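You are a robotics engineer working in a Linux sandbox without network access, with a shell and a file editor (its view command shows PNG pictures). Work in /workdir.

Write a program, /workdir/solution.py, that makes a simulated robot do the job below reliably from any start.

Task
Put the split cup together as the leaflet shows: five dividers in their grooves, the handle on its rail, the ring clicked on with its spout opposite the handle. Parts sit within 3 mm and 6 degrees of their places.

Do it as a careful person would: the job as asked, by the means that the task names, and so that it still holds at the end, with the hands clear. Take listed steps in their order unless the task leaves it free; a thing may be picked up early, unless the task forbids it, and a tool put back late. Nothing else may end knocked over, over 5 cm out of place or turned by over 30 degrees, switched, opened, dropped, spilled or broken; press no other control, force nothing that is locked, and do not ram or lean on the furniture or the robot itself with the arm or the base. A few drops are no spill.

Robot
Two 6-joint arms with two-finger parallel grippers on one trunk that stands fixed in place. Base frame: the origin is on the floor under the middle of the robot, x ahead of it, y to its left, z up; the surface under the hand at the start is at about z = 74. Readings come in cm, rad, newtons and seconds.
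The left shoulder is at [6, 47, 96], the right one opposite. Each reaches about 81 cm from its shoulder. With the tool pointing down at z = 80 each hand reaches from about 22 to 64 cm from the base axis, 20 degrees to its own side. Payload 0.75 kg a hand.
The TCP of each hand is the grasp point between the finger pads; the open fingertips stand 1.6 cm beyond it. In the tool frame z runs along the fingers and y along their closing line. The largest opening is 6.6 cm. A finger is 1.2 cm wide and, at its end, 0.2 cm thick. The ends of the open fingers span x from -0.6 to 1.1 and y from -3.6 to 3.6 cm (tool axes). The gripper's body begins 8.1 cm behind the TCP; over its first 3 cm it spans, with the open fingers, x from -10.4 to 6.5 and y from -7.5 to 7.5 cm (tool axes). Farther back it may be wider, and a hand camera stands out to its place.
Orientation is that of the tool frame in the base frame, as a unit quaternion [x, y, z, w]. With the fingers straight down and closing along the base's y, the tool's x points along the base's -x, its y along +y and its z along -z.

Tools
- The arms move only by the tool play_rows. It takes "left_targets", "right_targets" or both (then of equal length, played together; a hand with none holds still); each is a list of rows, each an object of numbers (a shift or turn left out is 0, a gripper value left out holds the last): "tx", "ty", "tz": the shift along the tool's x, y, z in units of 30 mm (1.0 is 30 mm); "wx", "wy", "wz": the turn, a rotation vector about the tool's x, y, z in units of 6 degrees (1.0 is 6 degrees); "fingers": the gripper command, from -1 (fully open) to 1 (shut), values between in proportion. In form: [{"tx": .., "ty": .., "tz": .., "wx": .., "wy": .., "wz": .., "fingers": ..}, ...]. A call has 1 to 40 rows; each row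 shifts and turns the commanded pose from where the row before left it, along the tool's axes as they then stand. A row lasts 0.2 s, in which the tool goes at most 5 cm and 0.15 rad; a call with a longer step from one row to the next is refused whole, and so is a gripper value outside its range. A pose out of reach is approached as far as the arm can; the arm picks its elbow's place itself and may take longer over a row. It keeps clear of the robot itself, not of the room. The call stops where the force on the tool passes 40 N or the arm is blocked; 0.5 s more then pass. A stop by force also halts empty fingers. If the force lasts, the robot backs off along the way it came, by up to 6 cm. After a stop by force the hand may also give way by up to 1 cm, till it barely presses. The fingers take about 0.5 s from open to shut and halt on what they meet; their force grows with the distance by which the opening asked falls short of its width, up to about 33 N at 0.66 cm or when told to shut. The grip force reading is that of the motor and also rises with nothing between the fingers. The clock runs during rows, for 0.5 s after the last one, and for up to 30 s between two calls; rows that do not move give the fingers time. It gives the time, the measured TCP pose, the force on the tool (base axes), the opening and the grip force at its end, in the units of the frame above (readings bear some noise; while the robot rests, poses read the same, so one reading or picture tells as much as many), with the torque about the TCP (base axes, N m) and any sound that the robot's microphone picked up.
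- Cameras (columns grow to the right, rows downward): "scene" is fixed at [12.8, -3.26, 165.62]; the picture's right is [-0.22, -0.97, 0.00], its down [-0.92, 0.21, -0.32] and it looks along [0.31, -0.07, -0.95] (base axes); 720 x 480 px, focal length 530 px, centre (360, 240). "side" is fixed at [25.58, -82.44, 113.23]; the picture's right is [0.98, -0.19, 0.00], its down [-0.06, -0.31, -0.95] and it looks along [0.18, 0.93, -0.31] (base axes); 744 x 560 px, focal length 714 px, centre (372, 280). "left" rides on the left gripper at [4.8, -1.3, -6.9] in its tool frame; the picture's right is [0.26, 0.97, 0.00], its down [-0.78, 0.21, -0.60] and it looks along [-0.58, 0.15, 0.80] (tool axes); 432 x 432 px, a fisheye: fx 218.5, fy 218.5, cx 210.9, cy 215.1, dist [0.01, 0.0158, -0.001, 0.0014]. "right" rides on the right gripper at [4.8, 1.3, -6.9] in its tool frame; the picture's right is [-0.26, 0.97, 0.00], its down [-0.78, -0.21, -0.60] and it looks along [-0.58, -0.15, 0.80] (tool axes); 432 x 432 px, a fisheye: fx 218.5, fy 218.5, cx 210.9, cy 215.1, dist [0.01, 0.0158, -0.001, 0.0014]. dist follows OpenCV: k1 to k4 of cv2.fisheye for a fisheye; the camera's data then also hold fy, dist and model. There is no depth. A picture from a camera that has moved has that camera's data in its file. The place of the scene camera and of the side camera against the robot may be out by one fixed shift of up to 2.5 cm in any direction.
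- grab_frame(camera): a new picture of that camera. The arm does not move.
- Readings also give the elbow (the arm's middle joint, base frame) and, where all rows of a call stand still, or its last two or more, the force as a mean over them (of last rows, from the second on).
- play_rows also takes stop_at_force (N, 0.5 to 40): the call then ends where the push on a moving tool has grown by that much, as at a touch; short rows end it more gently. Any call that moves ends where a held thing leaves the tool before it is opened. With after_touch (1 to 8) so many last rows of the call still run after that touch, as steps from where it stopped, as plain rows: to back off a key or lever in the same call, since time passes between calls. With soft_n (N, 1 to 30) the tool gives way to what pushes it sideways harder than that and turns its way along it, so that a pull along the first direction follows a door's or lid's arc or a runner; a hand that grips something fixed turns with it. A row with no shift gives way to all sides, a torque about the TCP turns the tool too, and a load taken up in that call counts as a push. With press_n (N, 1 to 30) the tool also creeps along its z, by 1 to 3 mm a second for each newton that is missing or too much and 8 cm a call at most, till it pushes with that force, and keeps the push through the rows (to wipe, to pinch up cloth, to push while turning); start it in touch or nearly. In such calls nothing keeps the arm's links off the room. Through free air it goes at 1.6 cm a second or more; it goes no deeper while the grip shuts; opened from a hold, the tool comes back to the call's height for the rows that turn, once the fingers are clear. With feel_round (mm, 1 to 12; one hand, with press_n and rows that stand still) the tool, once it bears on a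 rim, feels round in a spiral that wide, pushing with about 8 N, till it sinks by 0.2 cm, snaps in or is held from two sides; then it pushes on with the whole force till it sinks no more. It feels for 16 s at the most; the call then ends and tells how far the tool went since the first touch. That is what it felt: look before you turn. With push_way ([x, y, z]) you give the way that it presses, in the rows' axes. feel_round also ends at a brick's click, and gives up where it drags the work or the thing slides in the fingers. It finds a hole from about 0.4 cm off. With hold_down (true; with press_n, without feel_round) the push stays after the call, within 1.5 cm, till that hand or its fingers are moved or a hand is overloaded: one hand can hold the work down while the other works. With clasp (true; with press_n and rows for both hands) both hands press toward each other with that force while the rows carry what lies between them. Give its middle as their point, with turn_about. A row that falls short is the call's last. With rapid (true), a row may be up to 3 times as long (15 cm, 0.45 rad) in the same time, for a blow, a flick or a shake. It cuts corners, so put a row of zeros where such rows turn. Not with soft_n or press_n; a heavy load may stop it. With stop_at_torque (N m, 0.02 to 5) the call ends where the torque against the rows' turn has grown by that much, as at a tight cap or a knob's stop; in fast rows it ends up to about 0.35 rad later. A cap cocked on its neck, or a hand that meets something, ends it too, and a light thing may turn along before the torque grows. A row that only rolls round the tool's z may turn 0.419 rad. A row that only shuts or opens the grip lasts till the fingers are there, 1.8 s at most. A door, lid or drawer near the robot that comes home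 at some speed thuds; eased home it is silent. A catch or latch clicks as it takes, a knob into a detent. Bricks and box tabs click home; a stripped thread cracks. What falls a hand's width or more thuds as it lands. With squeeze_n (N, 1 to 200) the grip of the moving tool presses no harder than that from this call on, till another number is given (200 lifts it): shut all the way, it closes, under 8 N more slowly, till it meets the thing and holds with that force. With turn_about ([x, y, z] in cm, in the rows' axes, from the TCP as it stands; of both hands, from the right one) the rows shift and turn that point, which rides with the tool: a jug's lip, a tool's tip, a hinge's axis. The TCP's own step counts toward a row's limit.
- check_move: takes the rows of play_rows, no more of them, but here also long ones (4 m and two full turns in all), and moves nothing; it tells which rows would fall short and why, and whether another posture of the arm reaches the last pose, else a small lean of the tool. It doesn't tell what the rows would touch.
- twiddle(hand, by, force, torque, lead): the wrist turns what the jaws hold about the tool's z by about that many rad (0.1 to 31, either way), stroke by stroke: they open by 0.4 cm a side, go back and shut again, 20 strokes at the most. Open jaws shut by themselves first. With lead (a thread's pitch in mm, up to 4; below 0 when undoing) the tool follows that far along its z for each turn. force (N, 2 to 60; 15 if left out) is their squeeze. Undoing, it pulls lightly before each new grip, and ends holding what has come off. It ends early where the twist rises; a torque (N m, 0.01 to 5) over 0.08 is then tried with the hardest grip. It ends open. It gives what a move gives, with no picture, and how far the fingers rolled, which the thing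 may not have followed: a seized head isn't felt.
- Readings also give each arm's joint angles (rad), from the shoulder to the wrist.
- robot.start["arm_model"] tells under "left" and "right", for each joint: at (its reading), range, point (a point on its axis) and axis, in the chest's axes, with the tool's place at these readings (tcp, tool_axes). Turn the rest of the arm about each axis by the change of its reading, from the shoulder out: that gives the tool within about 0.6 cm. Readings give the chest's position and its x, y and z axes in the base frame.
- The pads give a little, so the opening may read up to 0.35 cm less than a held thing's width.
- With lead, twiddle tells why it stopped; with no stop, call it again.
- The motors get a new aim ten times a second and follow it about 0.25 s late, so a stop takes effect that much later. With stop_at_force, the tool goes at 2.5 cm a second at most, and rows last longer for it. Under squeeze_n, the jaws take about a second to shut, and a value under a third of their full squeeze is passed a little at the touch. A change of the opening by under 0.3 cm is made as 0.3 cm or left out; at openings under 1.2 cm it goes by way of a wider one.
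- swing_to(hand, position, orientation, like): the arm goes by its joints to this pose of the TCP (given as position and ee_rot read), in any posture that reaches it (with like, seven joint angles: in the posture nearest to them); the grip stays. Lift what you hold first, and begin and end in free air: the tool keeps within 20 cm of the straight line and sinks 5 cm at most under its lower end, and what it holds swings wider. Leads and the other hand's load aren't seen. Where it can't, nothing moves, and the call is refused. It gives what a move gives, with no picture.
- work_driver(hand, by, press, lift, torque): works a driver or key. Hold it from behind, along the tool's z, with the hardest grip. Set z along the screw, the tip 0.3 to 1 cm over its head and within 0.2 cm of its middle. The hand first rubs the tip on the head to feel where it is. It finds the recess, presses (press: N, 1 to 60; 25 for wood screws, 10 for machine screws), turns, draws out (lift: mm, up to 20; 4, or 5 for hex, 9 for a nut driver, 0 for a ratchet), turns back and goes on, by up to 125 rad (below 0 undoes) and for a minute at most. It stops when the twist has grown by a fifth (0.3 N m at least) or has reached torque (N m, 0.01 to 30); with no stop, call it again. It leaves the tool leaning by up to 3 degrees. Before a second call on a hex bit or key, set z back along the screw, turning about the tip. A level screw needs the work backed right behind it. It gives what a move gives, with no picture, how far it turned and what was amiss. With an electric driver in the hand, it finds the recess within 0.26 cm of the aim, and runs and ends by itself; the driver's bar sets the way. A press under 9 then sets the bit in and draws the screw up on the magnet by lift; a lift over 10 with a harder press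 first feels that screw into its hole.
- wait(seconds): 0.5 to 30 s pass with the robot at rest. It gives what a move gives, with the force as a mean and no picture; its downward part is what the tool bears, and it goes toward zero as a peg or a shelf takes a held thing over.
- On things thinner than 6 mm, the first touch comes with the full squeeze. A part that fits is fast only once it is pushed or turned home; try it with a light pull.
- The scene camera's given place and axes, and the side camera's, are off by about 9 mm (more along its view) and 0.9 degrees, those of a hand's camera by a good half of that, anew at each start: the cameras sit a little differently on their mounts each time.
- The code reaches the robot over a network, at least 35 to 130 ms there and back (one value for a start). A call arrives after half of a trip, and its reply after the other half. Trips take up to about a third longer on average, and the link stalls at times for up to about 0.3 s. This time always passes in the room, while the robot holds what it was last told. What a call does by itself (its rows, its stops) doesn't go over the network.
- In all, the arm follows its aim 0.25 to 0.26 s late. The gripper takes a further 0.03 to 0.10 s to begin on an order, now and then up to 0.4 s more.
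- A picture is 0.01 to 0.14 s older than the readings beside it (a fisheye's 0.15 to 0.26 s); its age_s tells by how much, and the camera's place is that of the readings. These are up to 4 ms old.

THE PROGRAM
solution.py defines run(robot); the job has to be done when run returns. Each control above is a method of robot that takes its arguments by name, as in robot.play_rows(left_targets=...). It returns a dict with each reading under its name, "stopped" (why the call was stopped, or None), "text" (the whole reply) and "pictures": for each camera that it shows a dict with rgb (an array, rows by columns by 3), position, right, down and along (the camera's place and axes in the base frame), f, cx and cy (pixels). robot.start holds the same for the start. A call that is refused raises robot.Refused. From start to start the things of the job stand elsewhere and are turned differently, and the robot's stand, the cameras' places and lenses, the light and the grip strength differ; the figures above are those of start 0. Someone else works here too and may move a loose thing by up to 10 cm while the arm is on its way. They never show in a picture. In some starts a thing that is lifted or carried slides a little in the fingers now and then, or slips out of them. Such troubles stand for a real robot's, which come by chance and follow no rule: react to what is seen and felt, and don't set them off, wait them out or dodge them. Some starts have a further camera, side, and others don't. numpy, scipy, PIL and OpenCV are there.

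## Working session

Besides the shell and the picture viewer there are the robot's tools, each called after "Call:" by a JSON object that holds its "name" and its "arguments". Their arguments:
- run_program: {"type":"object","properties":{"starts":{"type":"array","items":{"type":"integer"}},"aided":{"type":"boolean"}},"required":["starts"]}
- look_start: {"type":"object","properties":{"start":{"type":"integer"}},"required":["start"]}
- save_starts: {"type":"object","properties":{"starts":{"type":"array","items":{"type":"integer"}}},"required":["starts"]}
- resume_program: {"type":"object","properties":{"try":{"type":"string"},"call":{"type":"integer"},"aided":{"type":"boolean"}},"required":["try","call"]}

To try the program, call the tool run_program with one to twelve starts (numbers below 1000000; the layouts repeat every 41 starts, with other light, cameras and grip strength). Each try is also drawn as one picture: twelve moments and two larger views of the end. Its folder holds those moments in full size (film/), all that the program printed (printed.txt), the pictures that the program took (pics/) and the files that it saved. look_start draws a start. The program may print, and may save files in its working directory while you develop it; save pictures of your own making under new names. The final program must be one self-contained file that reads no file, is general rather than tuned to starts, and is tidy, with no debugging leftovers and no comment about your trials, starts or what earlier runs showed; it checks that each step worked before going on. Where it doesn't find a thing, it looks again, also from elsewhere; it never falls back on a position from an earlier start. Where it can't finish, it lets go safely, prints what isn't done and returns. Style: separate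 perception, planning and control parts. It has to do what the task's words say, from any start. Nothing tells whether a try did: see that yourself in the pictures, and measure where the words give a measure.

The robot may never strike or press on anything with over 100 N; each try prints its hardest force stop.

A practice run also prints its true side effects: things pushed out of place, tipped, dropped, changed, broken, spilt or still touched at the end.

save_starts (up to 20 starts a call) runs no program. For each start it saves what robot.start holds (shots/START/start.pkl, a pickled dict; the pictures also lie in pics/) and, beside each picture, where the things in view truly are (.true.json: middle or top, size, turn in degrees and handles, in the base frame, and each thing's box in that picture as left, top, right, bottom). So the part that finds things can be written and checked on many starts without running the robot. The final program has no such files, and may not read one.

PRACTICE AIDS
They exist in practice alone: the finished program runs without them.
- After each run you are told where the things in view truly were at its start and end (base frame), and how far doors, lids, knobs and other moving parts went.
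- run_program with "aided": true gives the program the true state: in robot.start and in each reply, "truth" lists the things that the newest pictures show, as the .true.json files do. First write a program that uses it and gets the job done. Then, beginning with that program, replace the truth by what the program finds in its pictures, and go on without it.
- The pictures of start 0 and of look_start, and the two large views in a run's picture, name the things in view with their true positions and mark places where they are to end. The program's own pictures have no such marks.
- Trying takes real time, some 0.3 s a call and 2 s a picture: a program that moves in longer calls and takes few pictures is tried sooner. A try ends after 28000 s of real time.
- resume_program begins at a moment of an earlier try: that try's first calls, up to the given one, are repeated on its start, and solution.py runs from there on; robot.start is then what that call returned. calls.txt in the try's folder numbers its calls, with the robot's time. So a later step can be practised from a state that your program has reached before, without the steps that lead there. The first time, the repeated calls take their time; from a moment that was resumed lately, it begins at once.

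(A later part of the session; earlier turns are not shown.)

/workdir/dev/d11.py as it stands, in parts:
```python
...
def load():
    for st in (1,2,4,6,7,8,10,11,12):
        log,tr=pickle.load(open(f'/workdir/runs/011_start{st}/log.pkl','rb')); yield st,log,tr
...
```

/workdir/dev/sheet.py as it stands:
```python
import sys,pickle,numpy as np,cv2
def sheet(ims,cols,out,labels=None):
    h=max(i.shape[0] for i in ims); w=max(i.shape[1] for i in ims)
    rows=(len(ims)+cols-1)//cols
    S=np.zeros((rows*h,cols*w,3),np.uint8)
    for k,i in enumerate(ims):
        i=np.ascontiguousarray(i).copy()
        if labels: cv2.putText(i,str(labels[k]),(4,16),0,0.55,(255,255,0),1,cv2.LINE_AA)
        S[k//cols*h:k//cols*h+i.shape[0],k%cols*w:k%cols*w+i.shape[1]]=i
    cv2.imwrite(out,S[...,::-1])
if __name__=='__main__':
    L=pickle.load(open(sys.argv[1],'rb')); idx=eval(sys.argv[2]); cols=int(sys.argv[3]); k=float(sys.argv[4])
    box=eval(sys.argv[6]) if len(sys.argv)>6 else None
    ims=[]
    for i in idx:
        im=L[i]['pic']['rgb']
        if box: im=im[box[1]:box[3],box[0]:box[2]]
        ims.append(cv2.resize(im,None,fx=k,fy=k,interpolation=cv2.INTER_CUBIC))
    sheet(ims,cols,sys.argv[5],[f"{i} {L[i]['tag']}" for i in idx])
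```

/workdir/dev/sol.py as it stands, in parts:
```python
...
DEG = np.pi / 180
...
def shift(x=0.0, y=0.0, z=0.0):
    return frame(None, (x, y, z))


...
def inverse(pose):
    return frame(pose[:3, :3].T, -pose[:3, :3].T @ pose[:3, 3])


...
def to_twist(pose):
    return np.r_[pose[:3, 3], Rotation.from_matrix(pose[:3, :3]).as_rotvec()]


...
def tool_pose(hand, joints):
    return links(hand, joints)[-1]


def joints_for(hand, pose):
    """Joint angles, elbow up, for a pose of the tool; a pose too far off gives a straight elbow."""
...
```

```bash
cd /workdir; cat src/40_*; cat dev/h_log.py dev/ed.py dev/build.py dev/show.py
```

```text
# ======================================================================================
# Planning
# ======================================================================================

SAFE_HEIGHT = TABLE + 10.5      # above all the parts


def tool_at(position, heading, pitch=0.0):
    """The tool pointing down, its camera behind it; a negative pitch tips the fingers forward."""
    return upright(*position, heading) @ POINTING_DOWN @ turn(Y, pitch)


def parking(hand):
    return tool_at((30, -58 * SIDE[hand], 106), 0, -10 * DEG)


def within_reach(joints):
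    return bool(joints[2] > 0.5 and joints[4] > 0.25
                and (joints > JOINT_LOW + 0.15).all() and (joints < JOINT_HIGH - 0.15).all())


def reaches(hand, *poses):
    return all(within_reach(joints_for(hand, pose)) for pose in poses)


def clearance(points, obstacles):
    """The least distance of the points from the obstacles."""
    return min([shape.hull.distance(apply(inverse(pose), points)).min() for shape, pose in obstacles] + [99.0])


def swept_points(gap, load=None, grip=None):
    """Points on the hand and on what it holds, in the tool's frame."""
    points = hand_points(round(min(gap, MAX_GAP), 1))
    return points if load is None else np.vstack([points, apply(grip, load.shape.points[::4]), apply(grip, load.shape.corners)])


def sweeps(start, end):
    """The straight ways between two tool poses, turning either way round the vertical."""
    short = wrap(np.arctan2(end[1, 1], end[0, 1]) - np.arctan2(start[1, 1], start[0, 1]))
    untwisted = about(end[:3, 3], turn(Z, -short)) @ end
    for swing in (short, short - 2 * np.pi * np.sign(short)):
        count = int(max(norm((end - start)[:3, 3]) / 2, abs(swing) / 0.1, norm(to_twist(inverse(start) @ untwisted)[3:]) / 0.1)) + 1
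        poses = [between(start, untwisted, share) for share in np.linspace(0, 1, count + 1)]
        yield [about(pose[:3, 3], turn(Z, swing * step / count)) @ pose for step, pose in enumerate(poses)]


def leg(hand, start, end):
    """Poses on a straight way that the joints can follow, or None."""
    for poses in sweeps(start, end):
        joints = np.array([joints_for(hand, pose) for pose in poses])
        if np.abs(np.diff(joints, axis=0)).max() < 0.6 and joints[:, 2].min() > 0.3 and np.abs(joints[:, 5]).max() < 3.0:
            return poses
    return None


def route(hand, start, goal, points, obstacles, floors=(SAFE_HEIGHT,)):
    """Tool poses from start to goal that keep the points clear: up to one of the floors, across, and down."""
    def lifted(pose, floor, back):
        pose = shift(z=max(0, floor - apply(pose, points)[:, 2].min())) @ pose
        toward = unit((shoulder(hand) - pose[:3, 3]) * [1, 1, 0])
        for retreat in range(back, 30, 2):
            if joints_for(hand, shift(*retreat * toward) @ pose)[2] > 0.45:
                break
        return shift(*retreat * toward) @ pose

    def room(poses):
        return min(clearance(apply(pose, points), obstacles) for pose in poses)

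    options = [[start, goal]] if norm((goal - start)[:2, 3]) < 3 else []
    for floor, back in [(floor, 0) for floor in floors] + [(floors[-1] + 3, 8), (floors[-1] + 8, 16)]:
        options.append([start, lifted(start, floor, back), lifted(goal, floor, back), goal])
    needed, best = min(1.5, room([start, goal]) - 0.3), (-np.inf, None)
    for corners in options:
        legs = [leg(hand, a, b) for a, b in zip(corners, corners[1:])]
        if all(legs):
            poses = [start] + [pose for poses in legs for pose in poses[1:]]
            best = max(best, (room(poses), poses), key=lambda option: option[0])
            if best[0] >= needed:
                break
    return best[1] if best[0] >= min(needed, 0.3) else None


@dataclass
class Grasp:
    pose: np.ndarray        # of the tool, in the thing's frame
    opening: float
    width: float            # of the thing between the fingers
    cost: float = 0.0
    hand: str = None


def grasps_of(shape, for_fitting):
    """The ways to take a thing.  To be fitted into the cup, it must be held so that the camera can guide it."""
    def both_ways(position, heading, pitches, opening, width, flip_cost=0.0):
        return [Grasp(tool_at(position, heading + flip * np.pi, pitch * DEG), opening, width,
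                      abs(pitch - pitches[0]) / 20 + flip * flip_cost) for flip in (0, 1) for pitch in pitches]

    if shape is CUP:
        wall = (CUP_RADIUS + CUP_BORE) / 2
        return [grasp for side in BOTH for grasp in both_ways((0, side * wall, CUP_HEIGHT - 0.1), 0, (0, -15, -30, -40), 2.6, 0.25)]
    if shape is HANDLE:
        pitches = (0, -10, 10) if for_fitting else (0, -15, -30, 15, -45, 30)
        grasps = both_ways((0.55, 0, HANDLE_HEIGHT - 0.3), 0, pitches, 4.2, 1.72, 0.8)
        return grasps if for_fitting else grasps + both_ways((0, 0, HANDLE_HEIGHT - 0.3), np.pi / 2, (0, -15, -30, -45), MAX_GAP, 5.0)
    if shape is RING:
        grasps = both_ways((0, 0, 2.9), np.pi / 2, (0, -10, 10) if for_fitting else (0, -15, -30, -45), 3.4, 1.08)
        return grasps if for_fitting else grasps + both_ways((0, 0, 2.9), 0, (0, -15, -30, -45), 5.2, 3.06)
    return both_ways((0, 0, DIVIDER_HEIGHT - 0.1), 0, (-22, -30, -38), 3.0, DIVIDER_THICKNESS)


def strain(hand, pose):
    """How awkward a pose is for the arm."""
    joints = joints_for(hand, pose)
    return (max(0, 1.1 - joints[2]) / 0.6) ** 2 + (joints[5] / 2.5) ** 2 + (joints[3] / 1.2) ** 2


def best_grasp(scene, thing, start, end, for_fitting, lifts):
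    """The easiest way to take a thing at one pose and leave it at another, or None.

    lifts: how far the hand must be able to rise at either end.
    """
    obstacles = scene.standing(thing)
    at_end = scene.standing(thing, scene.cup) if for_fitting else obstacles
    if thing.slot is not None:
        obstacles = scene.standing(thing, scene.rack, *scene.dividers)
    options = []
    for hand, grasp in itertools.product(SIDE, grasps_of(thing.shape, for_fitting)):
        take, leave = start @ grasp.pose, end @ grasp.pose
        if reaches(hand, take, leave, shift(z=lifts[0]) @ take, shift(z=lifts[1]) @ leave):
            points = swept_points(grasp.opening)
            room = min(clearance(apply(take, points), obstacles), clearance(apply(leave, points), at_end))
            if room > 0.5 and apply(take, points)[:, 2].min() > TABLE + 0.6:
                cost = grasp.cost + strain(hand, take) + strain(hand, leave) + max(0, 2.5 - room)
                options.append(Grasp(grasp.pose, grasp.opening, grasp.width, cost, hand))
    return min(options, key=lambda grasp: grasp.cost, default=None)


def free_spots(scene, thing, radius):
    """Spots on the table with this much room round them."""
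    spots = np.array(list(itertools.product(range(20, 60, 2), range(-36, 32, 2), [TABLE])), float)
    free = scene.table.distance(spots) < -radius
    for shape, pose in scene.standing(thing):
        free &= shape.hull.distance(apply(inverse(pose), spots + 1.0 * Z)) > radius
    return spots[free]


def can_fit(cup_pose, shape, seat):
    """The arms that could fit a part into a cup standing there."""
    return {hand for hand in SIDE for grasp in grasps_of(shape, True) if grasp.cost < 0.1
            and reaches(hand, cup_pose @ seat @ grasp.pose, shift(z=10 if shape is not RING else 4) @ cup_pose @ seat @ grasp.pose)}


def bearing(hand, spot):
    offset = spot[:2] - shoulder(hand)[:2]
    return np.arctan2(offset[1], offset[0])


def cup_stand_cost(pose):
    """The cup stands best between the arms, its grooves pointing at the left shoulder."""
    spot = pose[:3, 3]
    far = max(norm((spot - shoulder("left"))[:2]) - 2, norm((spot - shoulder("right"))[:2]))
    askew = wrap(yaw_of(pose) - bearing("left", spot))
    return far + 3 * (wrap(2 * askew) / 2 / (30 * DEG)) ** 2 + 2 * (abs(askew) > np.pi / 2)


def plan_cup_move(scene):
    """Where to stand the cup and how to take it there; None if there is no better place."""
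    cup, others = scene.cup, scene.standing(scene.cup)
    poses = [upright(*spot, bearing("left", spot) + angle * DEG)
             for spot in free_spots(scene, cup, CUP_RADIUS + 3.5) for angle in (0, -20, 20, 180, 160, 200)]
    for pose in sorted(poses, key=cup_stand_cost)[:300]:
        handle = apply(pose @ HANDLE_SEAT, HANDLE.corners)
        if clearance(handle, others) > 2.5 and can_fit(pose, HANDLE, HANDLE_SEAT):
            grasp = best_grasp(scene, cup, cup.pose, pose, False, (7, 7))
            if grasp:
                return pose, grasp
    return None


def plan_part_move(scene, part, seat):
    """Where to set down a part so that it can be fitted from there, and how to take it there; or None."""
    end = scene.cup.pose @ seat
    radius = norm(part.shape.corners[:, :2]).max() + 2.5

    def cost(pose):
        return min(norm((pose[:3, 3] - shoulder(hand))[:2]) for hand in SIDE) \
            + 0.3 * norm((pose - part.pose)[:2, 3]) + abs(wrap(yaw_of(pose) - yaw_of(part.pose)))

    poses = [upright(*spot, yaw_of(part.pose) + angle * DEG)
             for spot in free_spots(scene, part, radius)[::2] for angle in (0, -45, 45, -90, 90)]
    for pose in sorted(poses, key=cost)[:400]:
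        grasp = best_grasp(scene, part, part.pose, pose, False, (6, 6))
        if grasp and best_grasp(scene, part, pose, end, True, (10, 9)):
            return pose, grasp
    return None


def viewpoint(hand, mount, target, heading, back, height, obstacles):
    """A tool pose from which the camera sees a spot from this far back and this high; or None."""
    for pitch in (0, -10, -20, -30, -40):
        tool = tool_at((0, 0, 0), heading, pitch * DEG)
        camera = apply(upright(*target[:2], TABLE + height, heading), (-back, 0, 0))
        pose = shift(*camera - apply(tool, mount[:3, 3])) @ tool
        in_view = np.arctan2(back - 5, height - CUP_HEIGHT) > (-pitch - 20) * DEG
        if in_view and reaches(hand, pose) and clearance(apply(pose, swept_points(MAX_GAP)), obstacles) > 2:
            return pose
    return None


import pickle,traceback,os,time
LOG=open('log.txt','w'); STATE=dict(n=0,calls=0,t=0,truth={}); REC=[]; CASES=[]
def _fmt(a):
    if isinstance(a,Fit): return f'[sup {a.support:.2f} n {a.count}]'
    if isinstance(a,np.ndarray) and a.shape==(4,4): return '(%.2f %.2f %.2f yaw %.1f lean %.1f)'%(*a[:3,3],yaw_of(a)/DEG,lean_of(a)/DEG)
    if isinstance(a,np.ndarray) and a.shape==(6,): return '<%.2f %.2f %.2f | %.1f %.1f %.1f>'%(*a[:3],*a[3:]/DEG)
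    if isinstance(a,np.ndarray): return str(a.round(2).tolist())
    if isinstance(a,(float,np.floating)): return f'{a:.2f}'
    if isinstance(a,(tuple,list)): return ' '.join(map(_fmt,a))
    return str(a)
def note(*a,picture=None,thing=None,eyes=None):
    tag=''
    if picture is not None:
        f=[x for x in a if isinstance(x,Fit)][0]; STATE['n']+=1; tag=f" #{STATE['n']}"; k=2
        cues=cup_cues(picture,f.pose,2.,eyes.scene.empty_grooves,eyes.scene.fitted) if thing is eyes.scene.cup else outline_cues(picture,thing.shape,f.pose,2.)
        im=cv2.resize(np.clip(picture.rgb,0,255).astype(np.uint8),None,fx=k,fy=k,interpolation=cv2.INTER_CUBIC)
        for c in cues:
            hit=((c.scores>.2)&(abs(c.offsets)<1.2)).any(1)
            for (x,y),h in zip(c.lines.pixels,hit): cv2.circle(im,(int(((x+.5)*k-.5)*8),int(((y+.5)*k-.5)*8)),7,(0,255,0) if h else (255,0,255),-1,cv2.LINE_AA,3)
        names={id(CUP):'CUP',id(HANDLE):'HANDLE',id(RING):'RING',id(RACK):'RACK',id(LEAFLET):'LEAFLET',**{id(v):k for k,v in DIVIDERS.items()}}
        key=lambda s:names.get(id(s)) or round(2*abs(s.corners[0,1]),1)
        CASES.append(dict(n=STATE['n'],kind=a[0],rec=max(i for i,r in enumerate(REC) if r[0]=='grab_frame'),gains=dict(eyes.gains),pose=picture.pose,blockers=[(key(s),p) for s,p in picture.blockers],shape=key(thing.shape),fit=f.pose,support=f.support,empty=eyes.scene.empty_grooves,fitted=[(key(s),p) for s,p in eyes.scene.fitted]))
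        cv2.imwrite(f"v{STATE['n']:03d}.jpg",im[...,::-1],[1,88])
    LOG.write(f"c{STATE['calls']} "+_fmt(a)+tag+'\n'); LOG.flush()
def heard(r):
    keys=[k for k in r if 'sound' in k or 'hear' in k or 'micro' in k]
    if keys or r['stopped']: note('REPLY',r['stopped'],{k:r[k] for k in keys})
    elif any(w in r['text'] for w in ('click','thud','sound')): note('TEXT',r['text'][-300:])
class Recorder:
    def __init__(s,robot): s.robot=robot; s.start=robot.start; s.Refused=robot.Refused
    def __getattr__(s,name):
        def call(**kw):
            STATE['calls']+=1; r=getattr(s.robot,name)(**kw); STATE['t']=r.get('t',STATE['t'])
            REC.append((name,{k:v for k,v in r.items() if k!='pictures' or name=='grab_frame'}))
            if name=='grab_frame' and r.get('truth'):
                for t in r['truth']:
                    key=t['name']; v=(*t['centre'],t['yaw'],t['tilt'],*t['foot_top_z']); old=STATE['truth'].setdefault(key,[])
                    if v not in old and 'leaflet' not in key:
                        if old and 'divider' not in key or old and STATE['calls']>9: note('   TRUTH',key,str(v))
                        old.append(v)
            return r
        return call
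_run=run
def run(robot):
    t=time.process_time()
    try: _run(Recorder(robot))
    except Exception: print(traceback.format_exc()[-900:])
    print('calls',STATE['calls'],'t',STATE['t'],'cpu',round(time.process_time()-t))
    pickle.dump(({k:v for k,v in robot.start.items()},REC,CASES),open('rec.pkl','wb'))
import glob
def sub(f,a,b,n=1):
    f=glob.glob('/workdir/src/'+f+'*')[0] if not f.startswith('/') else f
    s=open(f).read(); assert a in s,(f,a); open(f,'w').write(s.replace(a,b,n))
def cut(f,a,b,new):
    """replace from a up to (not including) b"""
    f=glob.glob('/workdir/src/'+f+'*')[0]; s=open(f).read(); i=s.index(a); j=s.index(b,i+1) if b else len(s); open(f,'w').write(s[:i]+new+s[j:])
import glob,sys,re
def source(debug=True):
    s=''.join(open(f).read() for f in sorted(glob.glob('/workdir/src/*.py')))
    if not debug: s=''.join(l for l in s.splitlines(True) if not l.rstrip().endswith('#D'))
    return s.rstrip()+'\n'
if __name__=='__main__':
    open('/workdir/dev/sol.py','w').write(source()+'\ndef note(*a,**k): pass\ndef heard(*a): pass\n')
    if len(sys.argv)>1:
        if sys.argv[1]=='final': open('/workdir/solution.py','w').write(source(False))
        else: open('/workdir/solution.py','w').write(source()+'\n\n'+''.join(open('/workdir/dev/'+f).read() for f in sys.argv[1:]))
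import sys,cv2,glob
from sheet import sheet
d=glob.glob('/workdir/runs/'+sys.argv[1])[0]; idx=eval(sys.argv[2]); k=float(sys.argv[3]) if len(sys.argv)>3 else .6
box=eval(sys.argv[4]) if len(sys.argv)>4 else (120,0,760,640)
ims=[cv2.resize(cv2.imread(f'{d}/v{i:03d}.jpg')[box[1]:box[3],box[0]:box[2],::-1],None,fx=k,fy=k,interpolation=cv2.INTER_AREA) for i in idx]
sheet(ims,min(len(ims),max(1,1600//ims[0].shape[1])),'/workdir/view/a.png',list(idx))
```

```bash
cd /workdir; tail -25 runs/016_start0/log.txt; echo; tail -40 runs/016_start2/log.txt
```

```text
c51    TRUTH red divider (34.5, 9.3, 78.5, -113.0, 1, 74.6, 82.5)
c51    TRUTH red divider (42.2, 6.1, 78.5, -113.0, 1, 74.6, 82.5)
c51    TRUTH divider rack (38.4, 7.7, 75.1, -113.0, 0, 74.0, 76.2)
c51 grip blue divider [sup 0.91 n 92] (3.01 0.02 7.06 yaw -180.0 lean 158.2) #10
c51 locate cup [sup 0.97 n 205] #11
c54    TRUTH blue divider (27.9, -1.9, 88.6, -70.0, 7, 84.1, 93.1)
c54 grip blue divider [sup 0.91 n 94] (3.00 0.02 6.98 yaw 180.0 lean 158.2) #12
c54 locate cup [sup 0.95 n 202] #13
c60    TRUTH blue divider (27.9, -1.8, 87.9, -70.0, 7, 83.4, 92.4)
c60 grip blue divider [sup 0.87 n 88] (2.99 0.02 6.97 yaw -179.9 lean 158.3) #14
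c60 locate cup [sup 0.94 n 206] #15
c60 hover [0.05, 0.06] 0.08
c63    TRUTH split cup (28.2, -2.5, 78.2, -70.0, 0, 74.0, 82.5)
c63    TRUTH blue divider (28.0, -1.8, 84.1, -70.0, 0, 80.1, 88.1)
c63 grip blue divider [sup 0.80 n 66] (3.01 0.02 6.96 yaw -179.9 lean 158.1) #16
c63 locate cup [sup 0.87 n 187] #17
c63 entered 0.35 <-0.11 0.04 0.30 | 0.3 -0.7 -0.3> [0.11, 0.07]
c64 down 0.27 [-0.3, -0.4, 2.0]
c71    TRUTH split cup (28.4, -2.7, 78.2, -69.0, 0, 74.0, 82.5)
c71    TRUTH blue divider (28.1, -2.1, 78.4, -69.0, 0, 74.5, 82.4)
c71 rack 0.83 (38.50 7.75 74.00 yaw -115.0 lean 0.0)
c71 locate yellow divider [sup 0.80 n 86] #18
c71 approach yellow divider 6 0.42
c75 locate yellow divider [sup 0.60 n 64] #19
c75 approach yellow divider 2.60 0.28

c169 locate red divider [sup 0.85 n 100] #53
c169 approach red divider 6 0.82
c173 locate red divider [sup 0.71 n 67] #54
c173 approach red divider 2.60 0.21
c175 shut red divider 0.13 -0.07 <0.02 0.10 -0.09 | -0.1 0.4 -0.2>
c180    TRUTH red divider (44.4, 11.4, 90.0, -17.0, 11, 85.5, 94.5)
c180 grip red divider [sup 0.62 n 61] (2.89 -0.01 7.24 yaw -180.0 lean 157.6) #55
c180 locate cup [sup 0.97 n 276] #56
c183    TRUTH red divider (43.5, 11.2, 88.4, -17.0, 12, 83.8, 92.9)
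c183 grip red divider [sup 0.78 n 76] (2.80 0.00 7.32 yaw -179.9 lean 158.1) #57
c183 locate cup [sup 0.97 n 272] #58
c186    TRUTH red divider (43.3, 11.3, 87.6, -17.0, 12, 83.0, 92.1)
c186 grip red divider [sup 0.68 n 67] (2.78 0.00 7.34 yaw -179.9 lean 158.2) #59
c186 locate cup [sup 0.97 n 272] #60
c186 hover [0.03, 0.01] -0.12
c189    TRUTH split cup (41.4, 8.4, 78.2, 163.0, 0, 74.0, 82.5)
c189    TRUTH blue divider (42.0, 8.2, 78.4, -17.0, 0, 74.5, 82.4)
c189    TRUTH yellow divider (42.5, 9.8, 78.4, -17.0, 0, 74.5, 82.4)
c189    TRUTH yellow divider (41.5, 6.6, 78.4, -17.0, 0, 74.5, 82.4)
c189    TRUTH red divider (43.0, 11.4, 84.0, -17.0, 2, 80.0, 88.1)
c189    TRUTH red divider (41.1, 5.0, 78.4, -17.0, 0, 74.5, 82.4)
c189 grip red divider [sup 0.69 n 50] (2.79 0.01 7.33 yaw -179.8 lean 158.3) #61
c189 locate cup [sup 0.92 n 254] #62
c189 entered 0.28 <-0.16 -0.02 0.22 | -0.2 0.2 0.2> [0.16, 0.03]
c190 down 0.18 [0.1, -1.3, 2.1]
c196    TRUTH split cup (41.7, 8.4, 78.2, 163.0, 0, 74.0, 82.5)
c196    TRUTH blue divider (42.3, 8.2, 78.4, -17.0, 0, 74.5, 82.4)
c196    TRUTH yellow divider (42.8, 9.8, 78.4, -17.0, 0, 74.5, 82.4)
c196    TRUTH yellow divider (41.8, 6.6, 78.4, -17.0, 0, 74.5, 82.4)
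c196    TRUTH red divider (43.2, 11.4, 78.4, -16.0, 0, 74.5, 82.4)
c196    TRUTH red divider (41.4, 5.0, 78.4, -17.0, 0, 74.5, 82.4)
c196 locate handle [sup 0.96 n 194] #63
c201 locate handle [sup 0.93 n 167] #64
c201 approach handle 8.50 1.49
c204 locate handle [sup 0.94 n 221] #65
c204 approach handle 2.60 0.19
c206 shut handle 1.68 -0.18 <0.04 -0.10 -0.15 | 0.2 0.0 0.5>
c210    TRUTH cup handle (34.3, 10.6, 88.9, 161.0, 1, 86.0, 91.8)
c210 grip handle [sup 0.89 n 108] (-0.55 -0.06 5.30 yaw 0.6 lean 178.9) #66
c210 locate cup [sup 1.00 n 13] #67
```

View /workdir/start0/pics/000_scene.png

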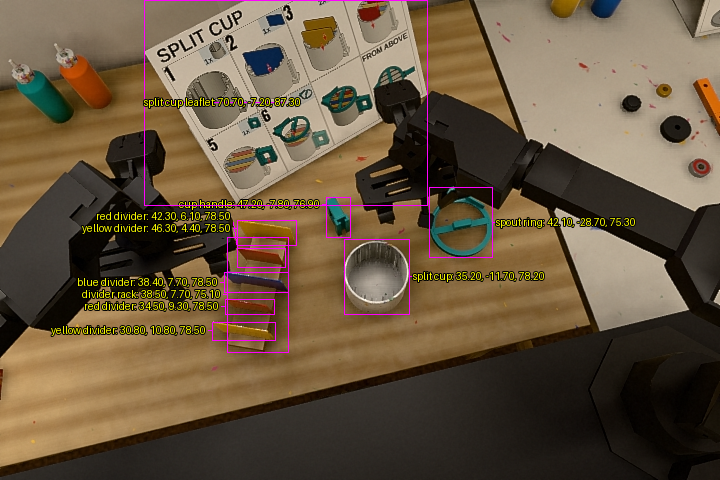

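```bash
cd /workdir/dev; python3 show.py 016_start2 "(65,66,67)" .8 "(110,0,750,640)"; cp ../view/a.png ../view/b.png; python3 show.py 016_start0 "(17,18,19)" .8 "(110,0,750,640)"; tail -8 ../runs/016_start0/calls.txt | cut -c1-300; cat ../runs/016_start0/printed.txt; python3 - <<'E'
import pickle,numpy as np
s,R,C=pickle.load(open('/workdir/runs/016_start0/rec.pkl','rb'))
for n,r in R[-4:]:
    print(n,{k:v for k,v in r.items() if k not in('pictures','truth','text')})
    print(r['text'][:1500])
E
```

```text
69 123.3 s play_rows
70 124.3 s wait
71 124.3 s grab_frame
72 125.7 s play_rows
73 127.1 s play_rows
74 128.1 s wait
75 128.2 s grab_frame
76 130.2 s play_rows
Not done: the fingers landed on something
calls 76 t 130.2 cpu 12
play_rows {'stopped': None, 't': 127.1, 'left_position': [30.1, 58.69, 105.39], 'left_ee_rot': [0.014, 0.998, -0.008, 0.069], 'left_ft_force': [-1.6, -1.8, -1.1], 'left_wrist_torque': [0.0, -0.04, 0.0], 'left_finger_gap': 0.84, 'left_grasp_force': 0.1, 'left_joint angles': [-0.513, -0.375, 0.0, 1.977, 0.084, 1.429, -0.548], 'left_elbow': [1.21, 44.29, 126.09], 'right_position': [30.69, 10.78, 83.69], 'right_ee_rot': [-0.497, 0.848, 0.114, 0.145], 'right_ft_force': [1.5, 6.0, -0.7], 'right_wrist_torque': [-0.07, -0.05, 0.01], 'right_finger_gap': 3.0, 'right_grasp_force': 0.0, 'right_joint angles': [1.164, 0.873, 0.0, 0.983, 0.016, 0.916, 0.094], 'right_elbow': [16.59, -22.4, 110.7], "right joints allow a turn about the tool's z of": [2.967, -3.142], 'chest position': [-0.0, -0.01, 95.99], 'chest axes': [[1.0, 0.0, 0.0], [0.0, 1.0, 0.0], [0.0, 0.0, 1.0]]}
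t: 127.1
left_position: [30.1, 58.69, 105.39]
left_ee_rot: [0.014, 0.998, -0.008, 0.069]
left_ft_force: [-1.6, -1.8, -1.1]
left_wrist_torque: [0.0, -0.04, 0.0]
left_finger_gap: 0.84
left_grasp_force: 0.1
left_joint angles: [-0.513, -0.375, 0.0, 1.977, 0.084, 1.429, -0.548]
left_elbow: [1.21, 44.29, 126.09]
right_position: [30.69, 10.78, 83.69]
right_ee_rot: [-0.497, 0.848, 0.114, 0.145]
right_ft_force: [1.5, 6.0, -0.7]
right_wrist_torque: [-0.07, -0.05, 0.01]
right_finger_gap: 3.0
right_grasp_force: 0.0
right_joint angles: [1.164, 0.873, 0.0, 0.983, 0.016, 0.916, 0.094]
right_elbow: [16.59, -22.4, 110.7]
right joints allow a turn about the tool's z of: [2.967, -3.142]
chest position: [-0.0, -0.01, 95.99]
chest axes: [[1.0, 0.0, 0.0], [0.0, 1.0, 0.0], [0.0, 0.0, 1.0]]
wait {'stopped': None, 't': 128.1, 'left_position': [30.1, 58.7, 105.39], 'left_ee_rot': [0.014, 0.998, -0.008, 0.069], 'left_ft_force': [-1.2, -0.9, -1.6], 'left_mean force': [-1.39, -1.29, -1.29], 'left_wrist_torque': [-0.02, -0.07, 0.01], 'left_finger_gap': 0.84, 'left_grasp_force': 0.1, 'left_joint angles': [-0.513, -0.375, 0.0, 1.977, 0.084, 1.429, -0.548], 'left_elbow': [1.21, 44.29, 126.09], 'right_position': [30.68, 10.75, 83.65], 'right_ee_rot': [-0.497, 0.848, 0.114, 0.145], 'right_ft_force': [1.6, 6.5, -0.5], 'right_mean force': [2.34, 5.94, -0.34], 'right_wrist_torque': [-0.08, -0.03, 0.01], 'right_finger_gap': 3.0, 'right_grasp_force': 0.0, 'right_joint angles': [1.162, 0.873, 0.0, 0.984, 0.016, 0.916, 0.094], 'right_elbow': [16.59, -22.4, 110.7], 'chest position': [-0.0, -0.01, 95.99], 'chest axes': [[1.0, 0.0, 0.0], [0.0, 1.0, 0.0], [0.0, 0.0, 1.0]]}
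t: 128.1
left_position: [30.1, 58.7, 105.39]
left_ee_rot: [0.014, 0.998, -0.008, 0.069]
left_ft_force: [-1.2, -0.9, -1.6]
left_mean force: [-1.39, -1.29, -1.29]
left_wrist_torque: [-0.02, -0.07, 0.01]
left_finger_gap: 0.84
left_grasp_force: 0.1
left_joint angles: [-0.513, -0.375, 0.0, 1.977, 0.084, 1.429, -0.548]
left_elbow: [1.21, 44.29, 126.09]
right_position: [30.68, 10.75, 83.65]
right_ee_rot: [-0.497, 0.848, 0.114, 0.145]
right_ft_force: [1.6, 6.5, -0.5]
right_mean force: [2.34, 5.94, -0.34]
right_wrist_torque: [-0.08, -0.03, 0.01]
right_finger_gap: 3.0
right_grasp_force: 0.0
right_joint angles: [1.162, 0.873, 0.0, 0.984, 0.016, 0.916, 0.094]
right_elbow: [16.59, -22.4, 110.7]
chest position: [-0.0, -0.01, 95.99]
chest axes: [[1.0, 0.0, 0.0], [0.0, 1.0, 0.0], [0.0, 0.0, 1.0]]
grab_frame {'stopped': None, 'taken': ''}
taken
play_rows {'stopped': None, 't': 130.2, 'left_position': [30.11, 58.7, 105.43], 'left_ee_rot': [0.014, 0.998, -0.008, 0.069], 'left_ft_force': [-0.3, -0.8, -1.6], 'left_wrist_torque': [0.0, -0.03, 0.05], 'left_finger_gap': 0.84, 'left_grasp_force': 0.0, 'left_joint angles': [-0.513, -0.375, 0.0, 1.976, 0.084, 1.429, -0.548], 'left_elbow': [1.21, 44.29, 126.09], 'right_position': [30.81, 11.08, 83.23], 'right_ee_rot': [-0.502, 0.841, 0.125, 0.157], 'right_ft_force': [1.0, 2.6, 1.6], 'right_wrist_torque': [-0.07, 0.01, 0.0], 'right_finger_gap': 3.0, 'right_grasp_force': 0.1, 'right_joint angles': [1.161, 0.871, 0.0, 1.011, 0.026, 0.859, 0.07], 'right_elbow': [16.7, -22.41, 110.8], "right joints allow a turn about the tool's z of": [2.967, -3.142], 'chest position': [-0.0, -0.01, 95.99], 'chest axes': [[1.0, 0.0, 0.0], [0.0, 1.0, 0.0], [0.0, 0.0, 1.0]]}
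t: 130.2
left_position: [30.11, 58.7, 105.43]
left_ee_rot: [0.014, 0.998, -0.008, 0.069]
left_ft_force: [-0.3, -0.8, -1.6]
left_wrist_torque: [0.0, -0.03, 0.05]
left_finger_gap: 0.84
left_grasp_force: 0.0
left_joint angles: [-0.513, -0.375, 0.0, 1.976, 0.084, 1.429, -0.548]
left_elbow: [1.21, 44.29, 126.09]
right_position: [30.81, 11.08, 83.23]
right_ee_rot: [-0.502, 0.841, 0.125, 0.157]
right_ft_force: [1.0, 2.6, 1.6]
right_wrist_torque: [-0.07, 0.01, 0.0]
right_finger_gap: 3.0
right_grasp_force: 0.1
right_joint angles: [1.161, 0.871, 0.0, 1.011, 0.026, 0.859, 0.07]
right_elbow: [16.7, -22.41, 110.8]
right joints allow a turn about the tool's z of: [2.967, -3.142]
chest position: [-0.0, -0.01, 95.99]
chest axes: [[1.0, 0.0, 0.0], [0.0, 1.0, 0.0], [0.0, 0.0, 1.0]]
```

View /workdir/view/a.png

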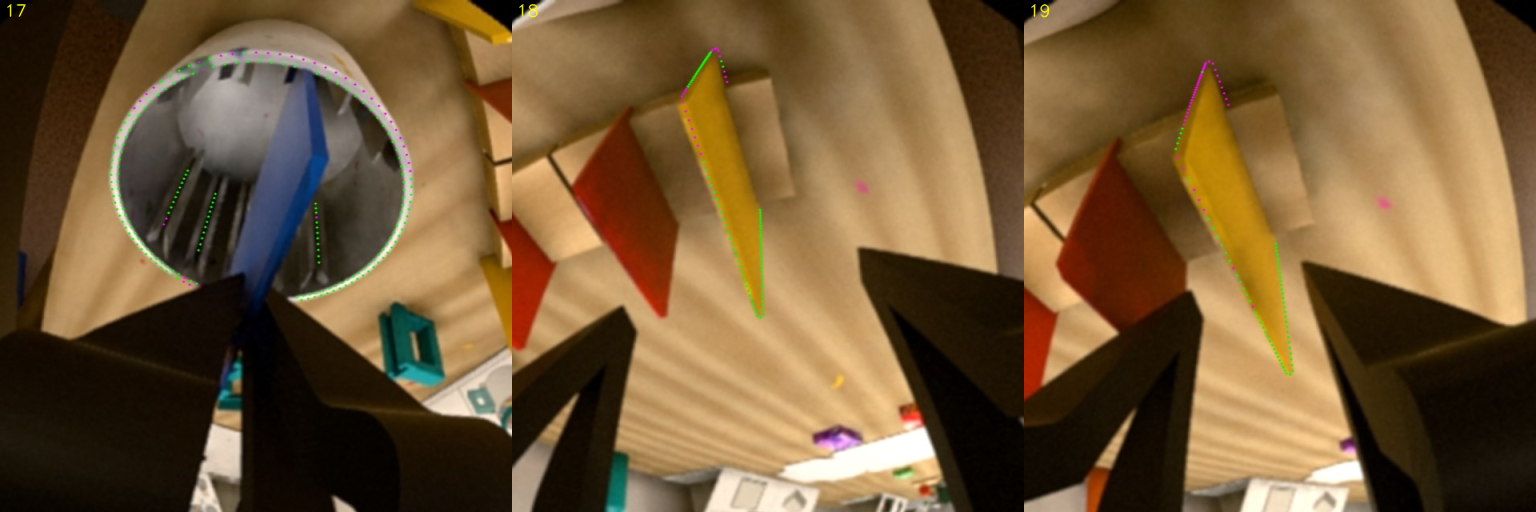

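View /workdir/view/b.png

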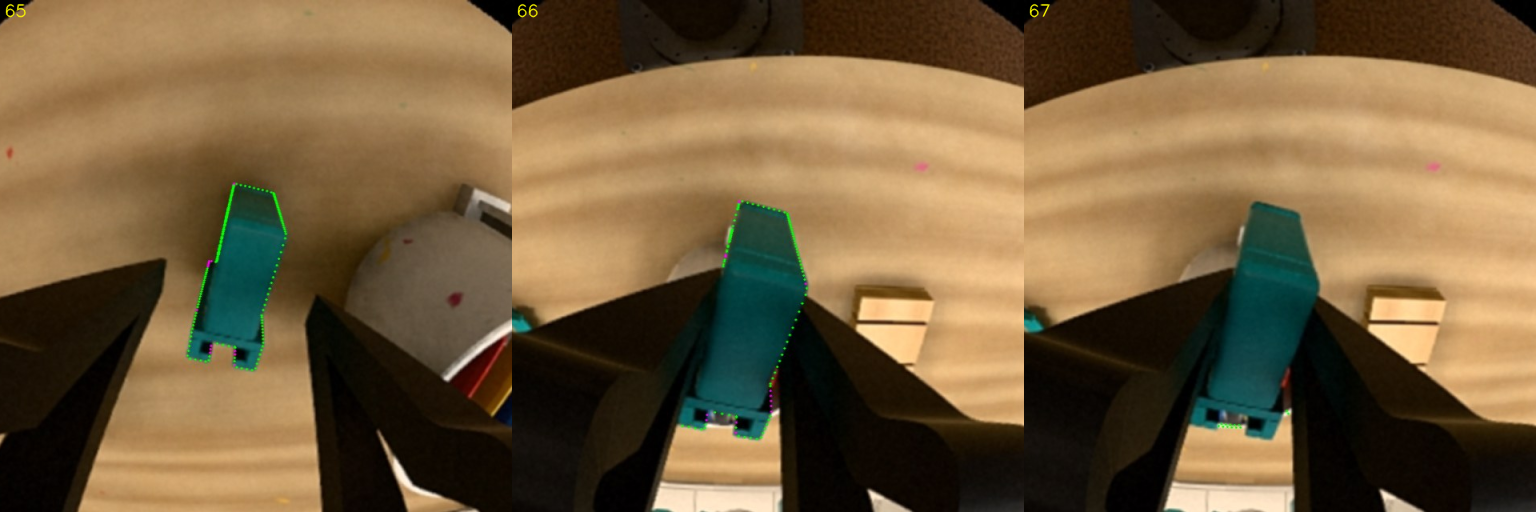

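```bash
cd /workdir/dev; python3 - <<'E'
import pickle,numpy as np,glob
s,R,C=pickle.load(open('/workdir/runs/016_start0/rec.pkl','rb'))
print(s['arm_model']['right'])
for i,(n,r) in list(enumerate(R))[-12:]:
    if n!='grab_frame': print(i+1,n,r['right_joint angles'],r['right_position'],r['right_elbow'],r['right_ft_force'])
A=[]
for f in glob.glob('/workdir/runs/01[2-6]*/rec.pkl'):
    d=pickle.load(open(f,'rb'))
    for n,r in d[1]:
        for h in('left','right'):
            if h+'_joint angles' in r: A.append(r[h+'_joint angles']+[h=='left'])
A=np.array(A); print(len(A)); B=np.unique(A[A[:,1]>0.7].round(2),axis=0); print(B[np.argsort(-B[:,1])][:25])
E
```

```text
{'at': [0.74962, 0.2981, 0.0, 1.44304, 0.00157, 1.42122, 0.74334], 'range': [[-3.05433, 3.05433], [-1.81514, 1.22173], [0.0, 0.0], [0.03491, 3.10669], [-3.05433, 3.05433], [-1.8326, 2.19911], [-3.05433, 3.05433]], 'point': [[6.0, -47.0, -4.81], [6.0, -47.0, 0.0], [6.0, -47.0, 0.0], [16.62, -37.12, 26.93], [31.04, -23.69, 23.54], [38.25, -16.97, 21.84], [38.08, -17.11, 11.37]], 'axis': [[0.0, 0.0, 1.0], [-0.6814, 0.7319, 0.0], [0.0, 0.0, 0.0], [-0.6814, 0.7319, 0.0], [0.7213, 0.6715, -0.1696], [-0.6812, 0.7321, 0.0015], [-0.0163, -0.0131, -0.9998]], 'slides': [False, False, False, False, False, False, False], 'tcp': [37.94, -17.23, 1.87], 'tool_axes': [[-0.9999, -0.0052, 0.0156], [-0.0054, 0.9999, -0.013], [-0.0155, -0.0131, -0.9998]]}
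65 play_rows [-0.522, -0.398, 0.0, 2.007, 0.103, 1.407, -0.438] [29.85, -58.37, 105.09] [0.69, -43.9, 125.99] [-0.1, 0.3, 0.6]
66 play_rows [-0.522, -0.398, 0.0, 2.007, 0.103, 1.407, -0.438] [29.85, -58.37, 105.09] [0.69, -43.9, 125.99] [-0.9, 0.5, -1.2]
67 play_rows [-0.522, -0.398, 0.0, 2.007, 0.103, 1.407, -0.438] [29.86, -58.37, 105.08] [0.69, -43.9, 125.99] [-0.3, -0.2, -0.1]
68 play_rows [-0.524, -0.398, 0.0, 2.007, 0.105, 1.405, -0.44] [29.87, -58.4, 105.09] [0.69, -43.9, 125.99] [0.2, 1.2, 0.6]
69 play_rows [1.183, 0.871, 0.0, 0.888, -0.044, 1.038, 0.075] [30.44, 11.06, 86.37] [16.12, -22.2, 110.81] [-3.6, -6.1, 0.3]
70 wait [1.183, 0.871, 0.0, 0.888, -0.044, 1.038, 0.075] [30.43, 11.07, 86.37] [16.12, -22.2, 110.81] [-2.7, -6.8, -0.1]
72 play_rows [1.185, 0.873, 0.0, 0.885, -0.045, 1.04, 0.075] [30.45, 11.08, 86.36] [16.09, -22.2, 110.69] [-2.8, -8.6, 0.1]
73 play_rows [1.164, 0.873, 0.0, 0.983, 0.016, 0.916, 0.094] [30.69, 10.78, 83.69] [16.59, -22.4, 110.7] [1.5, 6.0, -0.7]
74 wait [1.162, 0.873, 0.0, 0.984, 0.016, 0.916, 0.094] [30.68, 10.75, 83.65] [16.59, -22.4, 110.7] [1.6, 6.5, -0.5]
76 play_rows [1.161, 0.871, 0.0, 1.011, 0.026, 0.859, 0.07] [30.81, 11.08, 83.23] [16.7, -22.41, 110.8] [1.0, 2.6, 1.6]
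2142
[[ 1.02  1.04  0.    0.76 -0.06  1.34  0.59  1.  ]
 [ 0.77  1.02  0.    0.81 -0.02  1.32  0.6   0.  ]
 [ 1.02  1.02  0.    0.75 -0.06  1.38  0.59  1.  ]
 [ 1.02  1.01  0.    0.72 -0.05  1.4   0.57  1.  ]
 [ 0.32  1.    0.    0.65  0.47  1.37 -1.4   1.  ]
 [ 0.76  1.    0.    0.85 -0.02  1.3   0.59  0.  ]
 [ 0.76  1.    0.    0.84 -0.02  1.31  0.59  0.  ]
 [ 0.32  0.99  0.    0.65  0.46  1.36 -1.4   1.  ]
 [ 0.77  0.99  0.    0.8  -0.02  1.36  0.6   0.  ]
 [ 0.77  0.98  0.    0.79 -0.02  1.37  0.61  0.  ]
 [ 0.77  0.98  0.    0.8  -0.02  1.36  0.6   0.  ]
 [ 1.    0.98  0.    0.63 -0.08  1.56  0.55  1.  ]
 [ 0.76  0.98  0.    0.81 -0.02  1.36  0.58  0.  ]
 [ 0.32  0.97  0.    0.8   0.47  1.26 -1.51  1.  ]
 [ 0.33  0.96  0.    0.91  0.48  1.14 -1.56  1.  ]
 [ 0.33  0.96  0.    0.91  0.48  1.13 -1.57  1.  ]
 [ 0.69  0.95  0.    0.72  0.34  1.42 -1.36  1.  ]
 [ 0.69  0.95  0.    0.71  0.34  1.42 -1.36  1.  ]
 [ 0.8   0.94  0.    0.64 -0.03  1.59  1.22  1.  ]
 [ 1.03  0.93  0.    0.93  0.02  0.91 -0.09  0.  ]
 [ 0.33  0.93  0.    0.89  0.47  1.19 -1.54  1.  ]
 [ 0.8   0.92  0.    0.67 -0.03  1.57  1.22  1.  ]
 [ 0.77  0.92  0.    0.7  -0.02  1.52  0.61  0.  ]
 [ 0.76  0.92  0.    0.73 -0.02  1.5   0.6   0.  ]
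 [ 0.7   0.92  0.    0.78  0.3   1.38 -1.34  1.  ]]
```

```bash
cd /workdir; ls runs/016_start0 | grep -v '^v' ; ls runs/016_start0/film
```

```text
calls.txt
film
film.png
log.txt
pics
printed.txt
rec.pkl
solution.py
00_0s.png
01_13s.png
02_24s.png
03_36s.png
04_48s.png
05_61s.png
06_68s.png
07_81s.png
08_92s.png
09_108s.png
10_123s.png
11_130s.png
```

View /workdir/start0/pics/000_side.png

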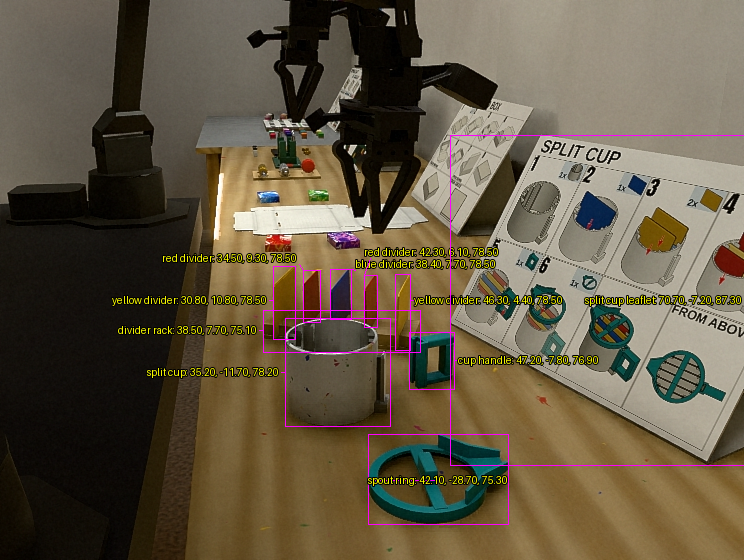

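```bash
cd /workdir/dev; cat > h_probe.py <<'E'
def run(robot):
    hand='right'
    j=np.delete(robot.wait(seconds=.5)[hand+'_joint angles'],2)
    cur=tool_pose(hand,j)
    def ask(pose):
        t=to_twist(inverse(cur)@pose)/np.repeat([3.0,6*DEG],3)
        return robot.check_move(**{hand+'_targets':[dict(zip(("tx","ty","tz","wx","wy","wz"),t.tolist()))]})
    for d in ((0,0,-1),(0,0,-3),(3,0,-3),(0,-3,-3),(0,-8,-3),(0,0,3)):
        r=ask(shift(*d)@cur); print(d,joints_for(hand,shift(*d)@cur).round(2),{k:v for k,v in r.items() if k!='pictures'})
E
python3 build.py h_probe.py
```

```text
(no output)
```

Call:
{"name": "resume_program", "arguments": {"try": "016_start0", "call": 75}}

```text
start 0: the program ran to its end; ended at 129 s after 7 calls; force stops 0; side effects: none; picture: runs/017_start0/film.png
truly, at the start (base frame, cm): split cup middle [35.2, -11.7, 78.2], turned -19.0 degrees; blue divider middle [38.4, 7.7, 78.5], turned -112.0 degrees; yellow divider middle [46.3, 4.4, 78.5], turned -112.0 degrees; yellow divider middle [30.8, 10.8, 78.5], turned -112.0 degrees; red divider middle [34.5, 9.3, 78.5], turned -112.0 degrees; red divider middle [42.3, 6.1, 78.5], turned -112.0 degrees; cup handle middle [47.2, -7.8, 76.9], turned 14.0 degrees; spout ring middle [42.1, -28.7, 75.3], turned 179.0 degrees; divider rack middle [38.5, 7.7, 75.1], turned -112.0 degrees; split cup leaflet middle [70.7, -7.2, 87.3], turned -70.0 degrees
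truly, at the end (base frame, cm): split cup middle [28.4, -2.7, 78.2], turned -69.0 degrees; blue divider middle [28.1, -2.1, 78.4], turned -69.0 degrees; yellow divider middle [46.3, 4.4, 78.5], turned -113.0 degrees; yellow divider middle [30.8, 10.9, 78.5], turned -113.0 degrees; red divider middle [34.5, 9.3, 78.5], turned -113.0 degrees; red divider middle [42.2, 6.1, 78.5], turned -113.0 degrees; cup handle middle [47.2, -7.8, 76.9], turned 14.0 degrees; spout ring middle [42.1, -28.7, 75.3], turned 179.0 degrees; divider rack middle [38.4, 7.7, 75.1], turned -113.0 degrees; red painting middle [32.6, 55.0, 74.8], turned -96.0 degrees; purple painting middle [45.6, 55.0, 74.8], turned -82.0 degrees; split cup leaflet middle [70.7, -7.2, 87.3], turned -70.0 degrees
(0, 0, -1) [1.16 0.88 0.99 0.02 0.89 0.09] {'stopped': None, 'text': 'every row is in reach', 'every row is in reach': ''}
(0, 0, -3) [1.16 0.91 1.01 0.02 0.85 0.09] {'stopped': None, 'text': 'every row is in reach', 'every row is in reach': ''}
(3, 0, -3) [1.11 0.97 0.89 0.04 0.91 0.04] {'stopped': None, 'text': 'every row is in reach', 'every row is in reach': ''}
(0, -3, -3) [1.14 0.81 1.21 0.03 0.75 0.06] {'stopped': None, 'text': 'every row is in reach', 'every row is in reach': ''}
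(0, -8, -3) [ 1.1   0.67  1.48  0.06  0.62 -0.01] {'stopped': None, 'text': 'every row is in reach', 'every row is in reach': ''}
(0, 0, 3) [1.16 0.84 0.95 0.02 0.99 0.1 ] {'stopped': None, 'text': 'every row is in reach', 'every row is in reach': ''}
```

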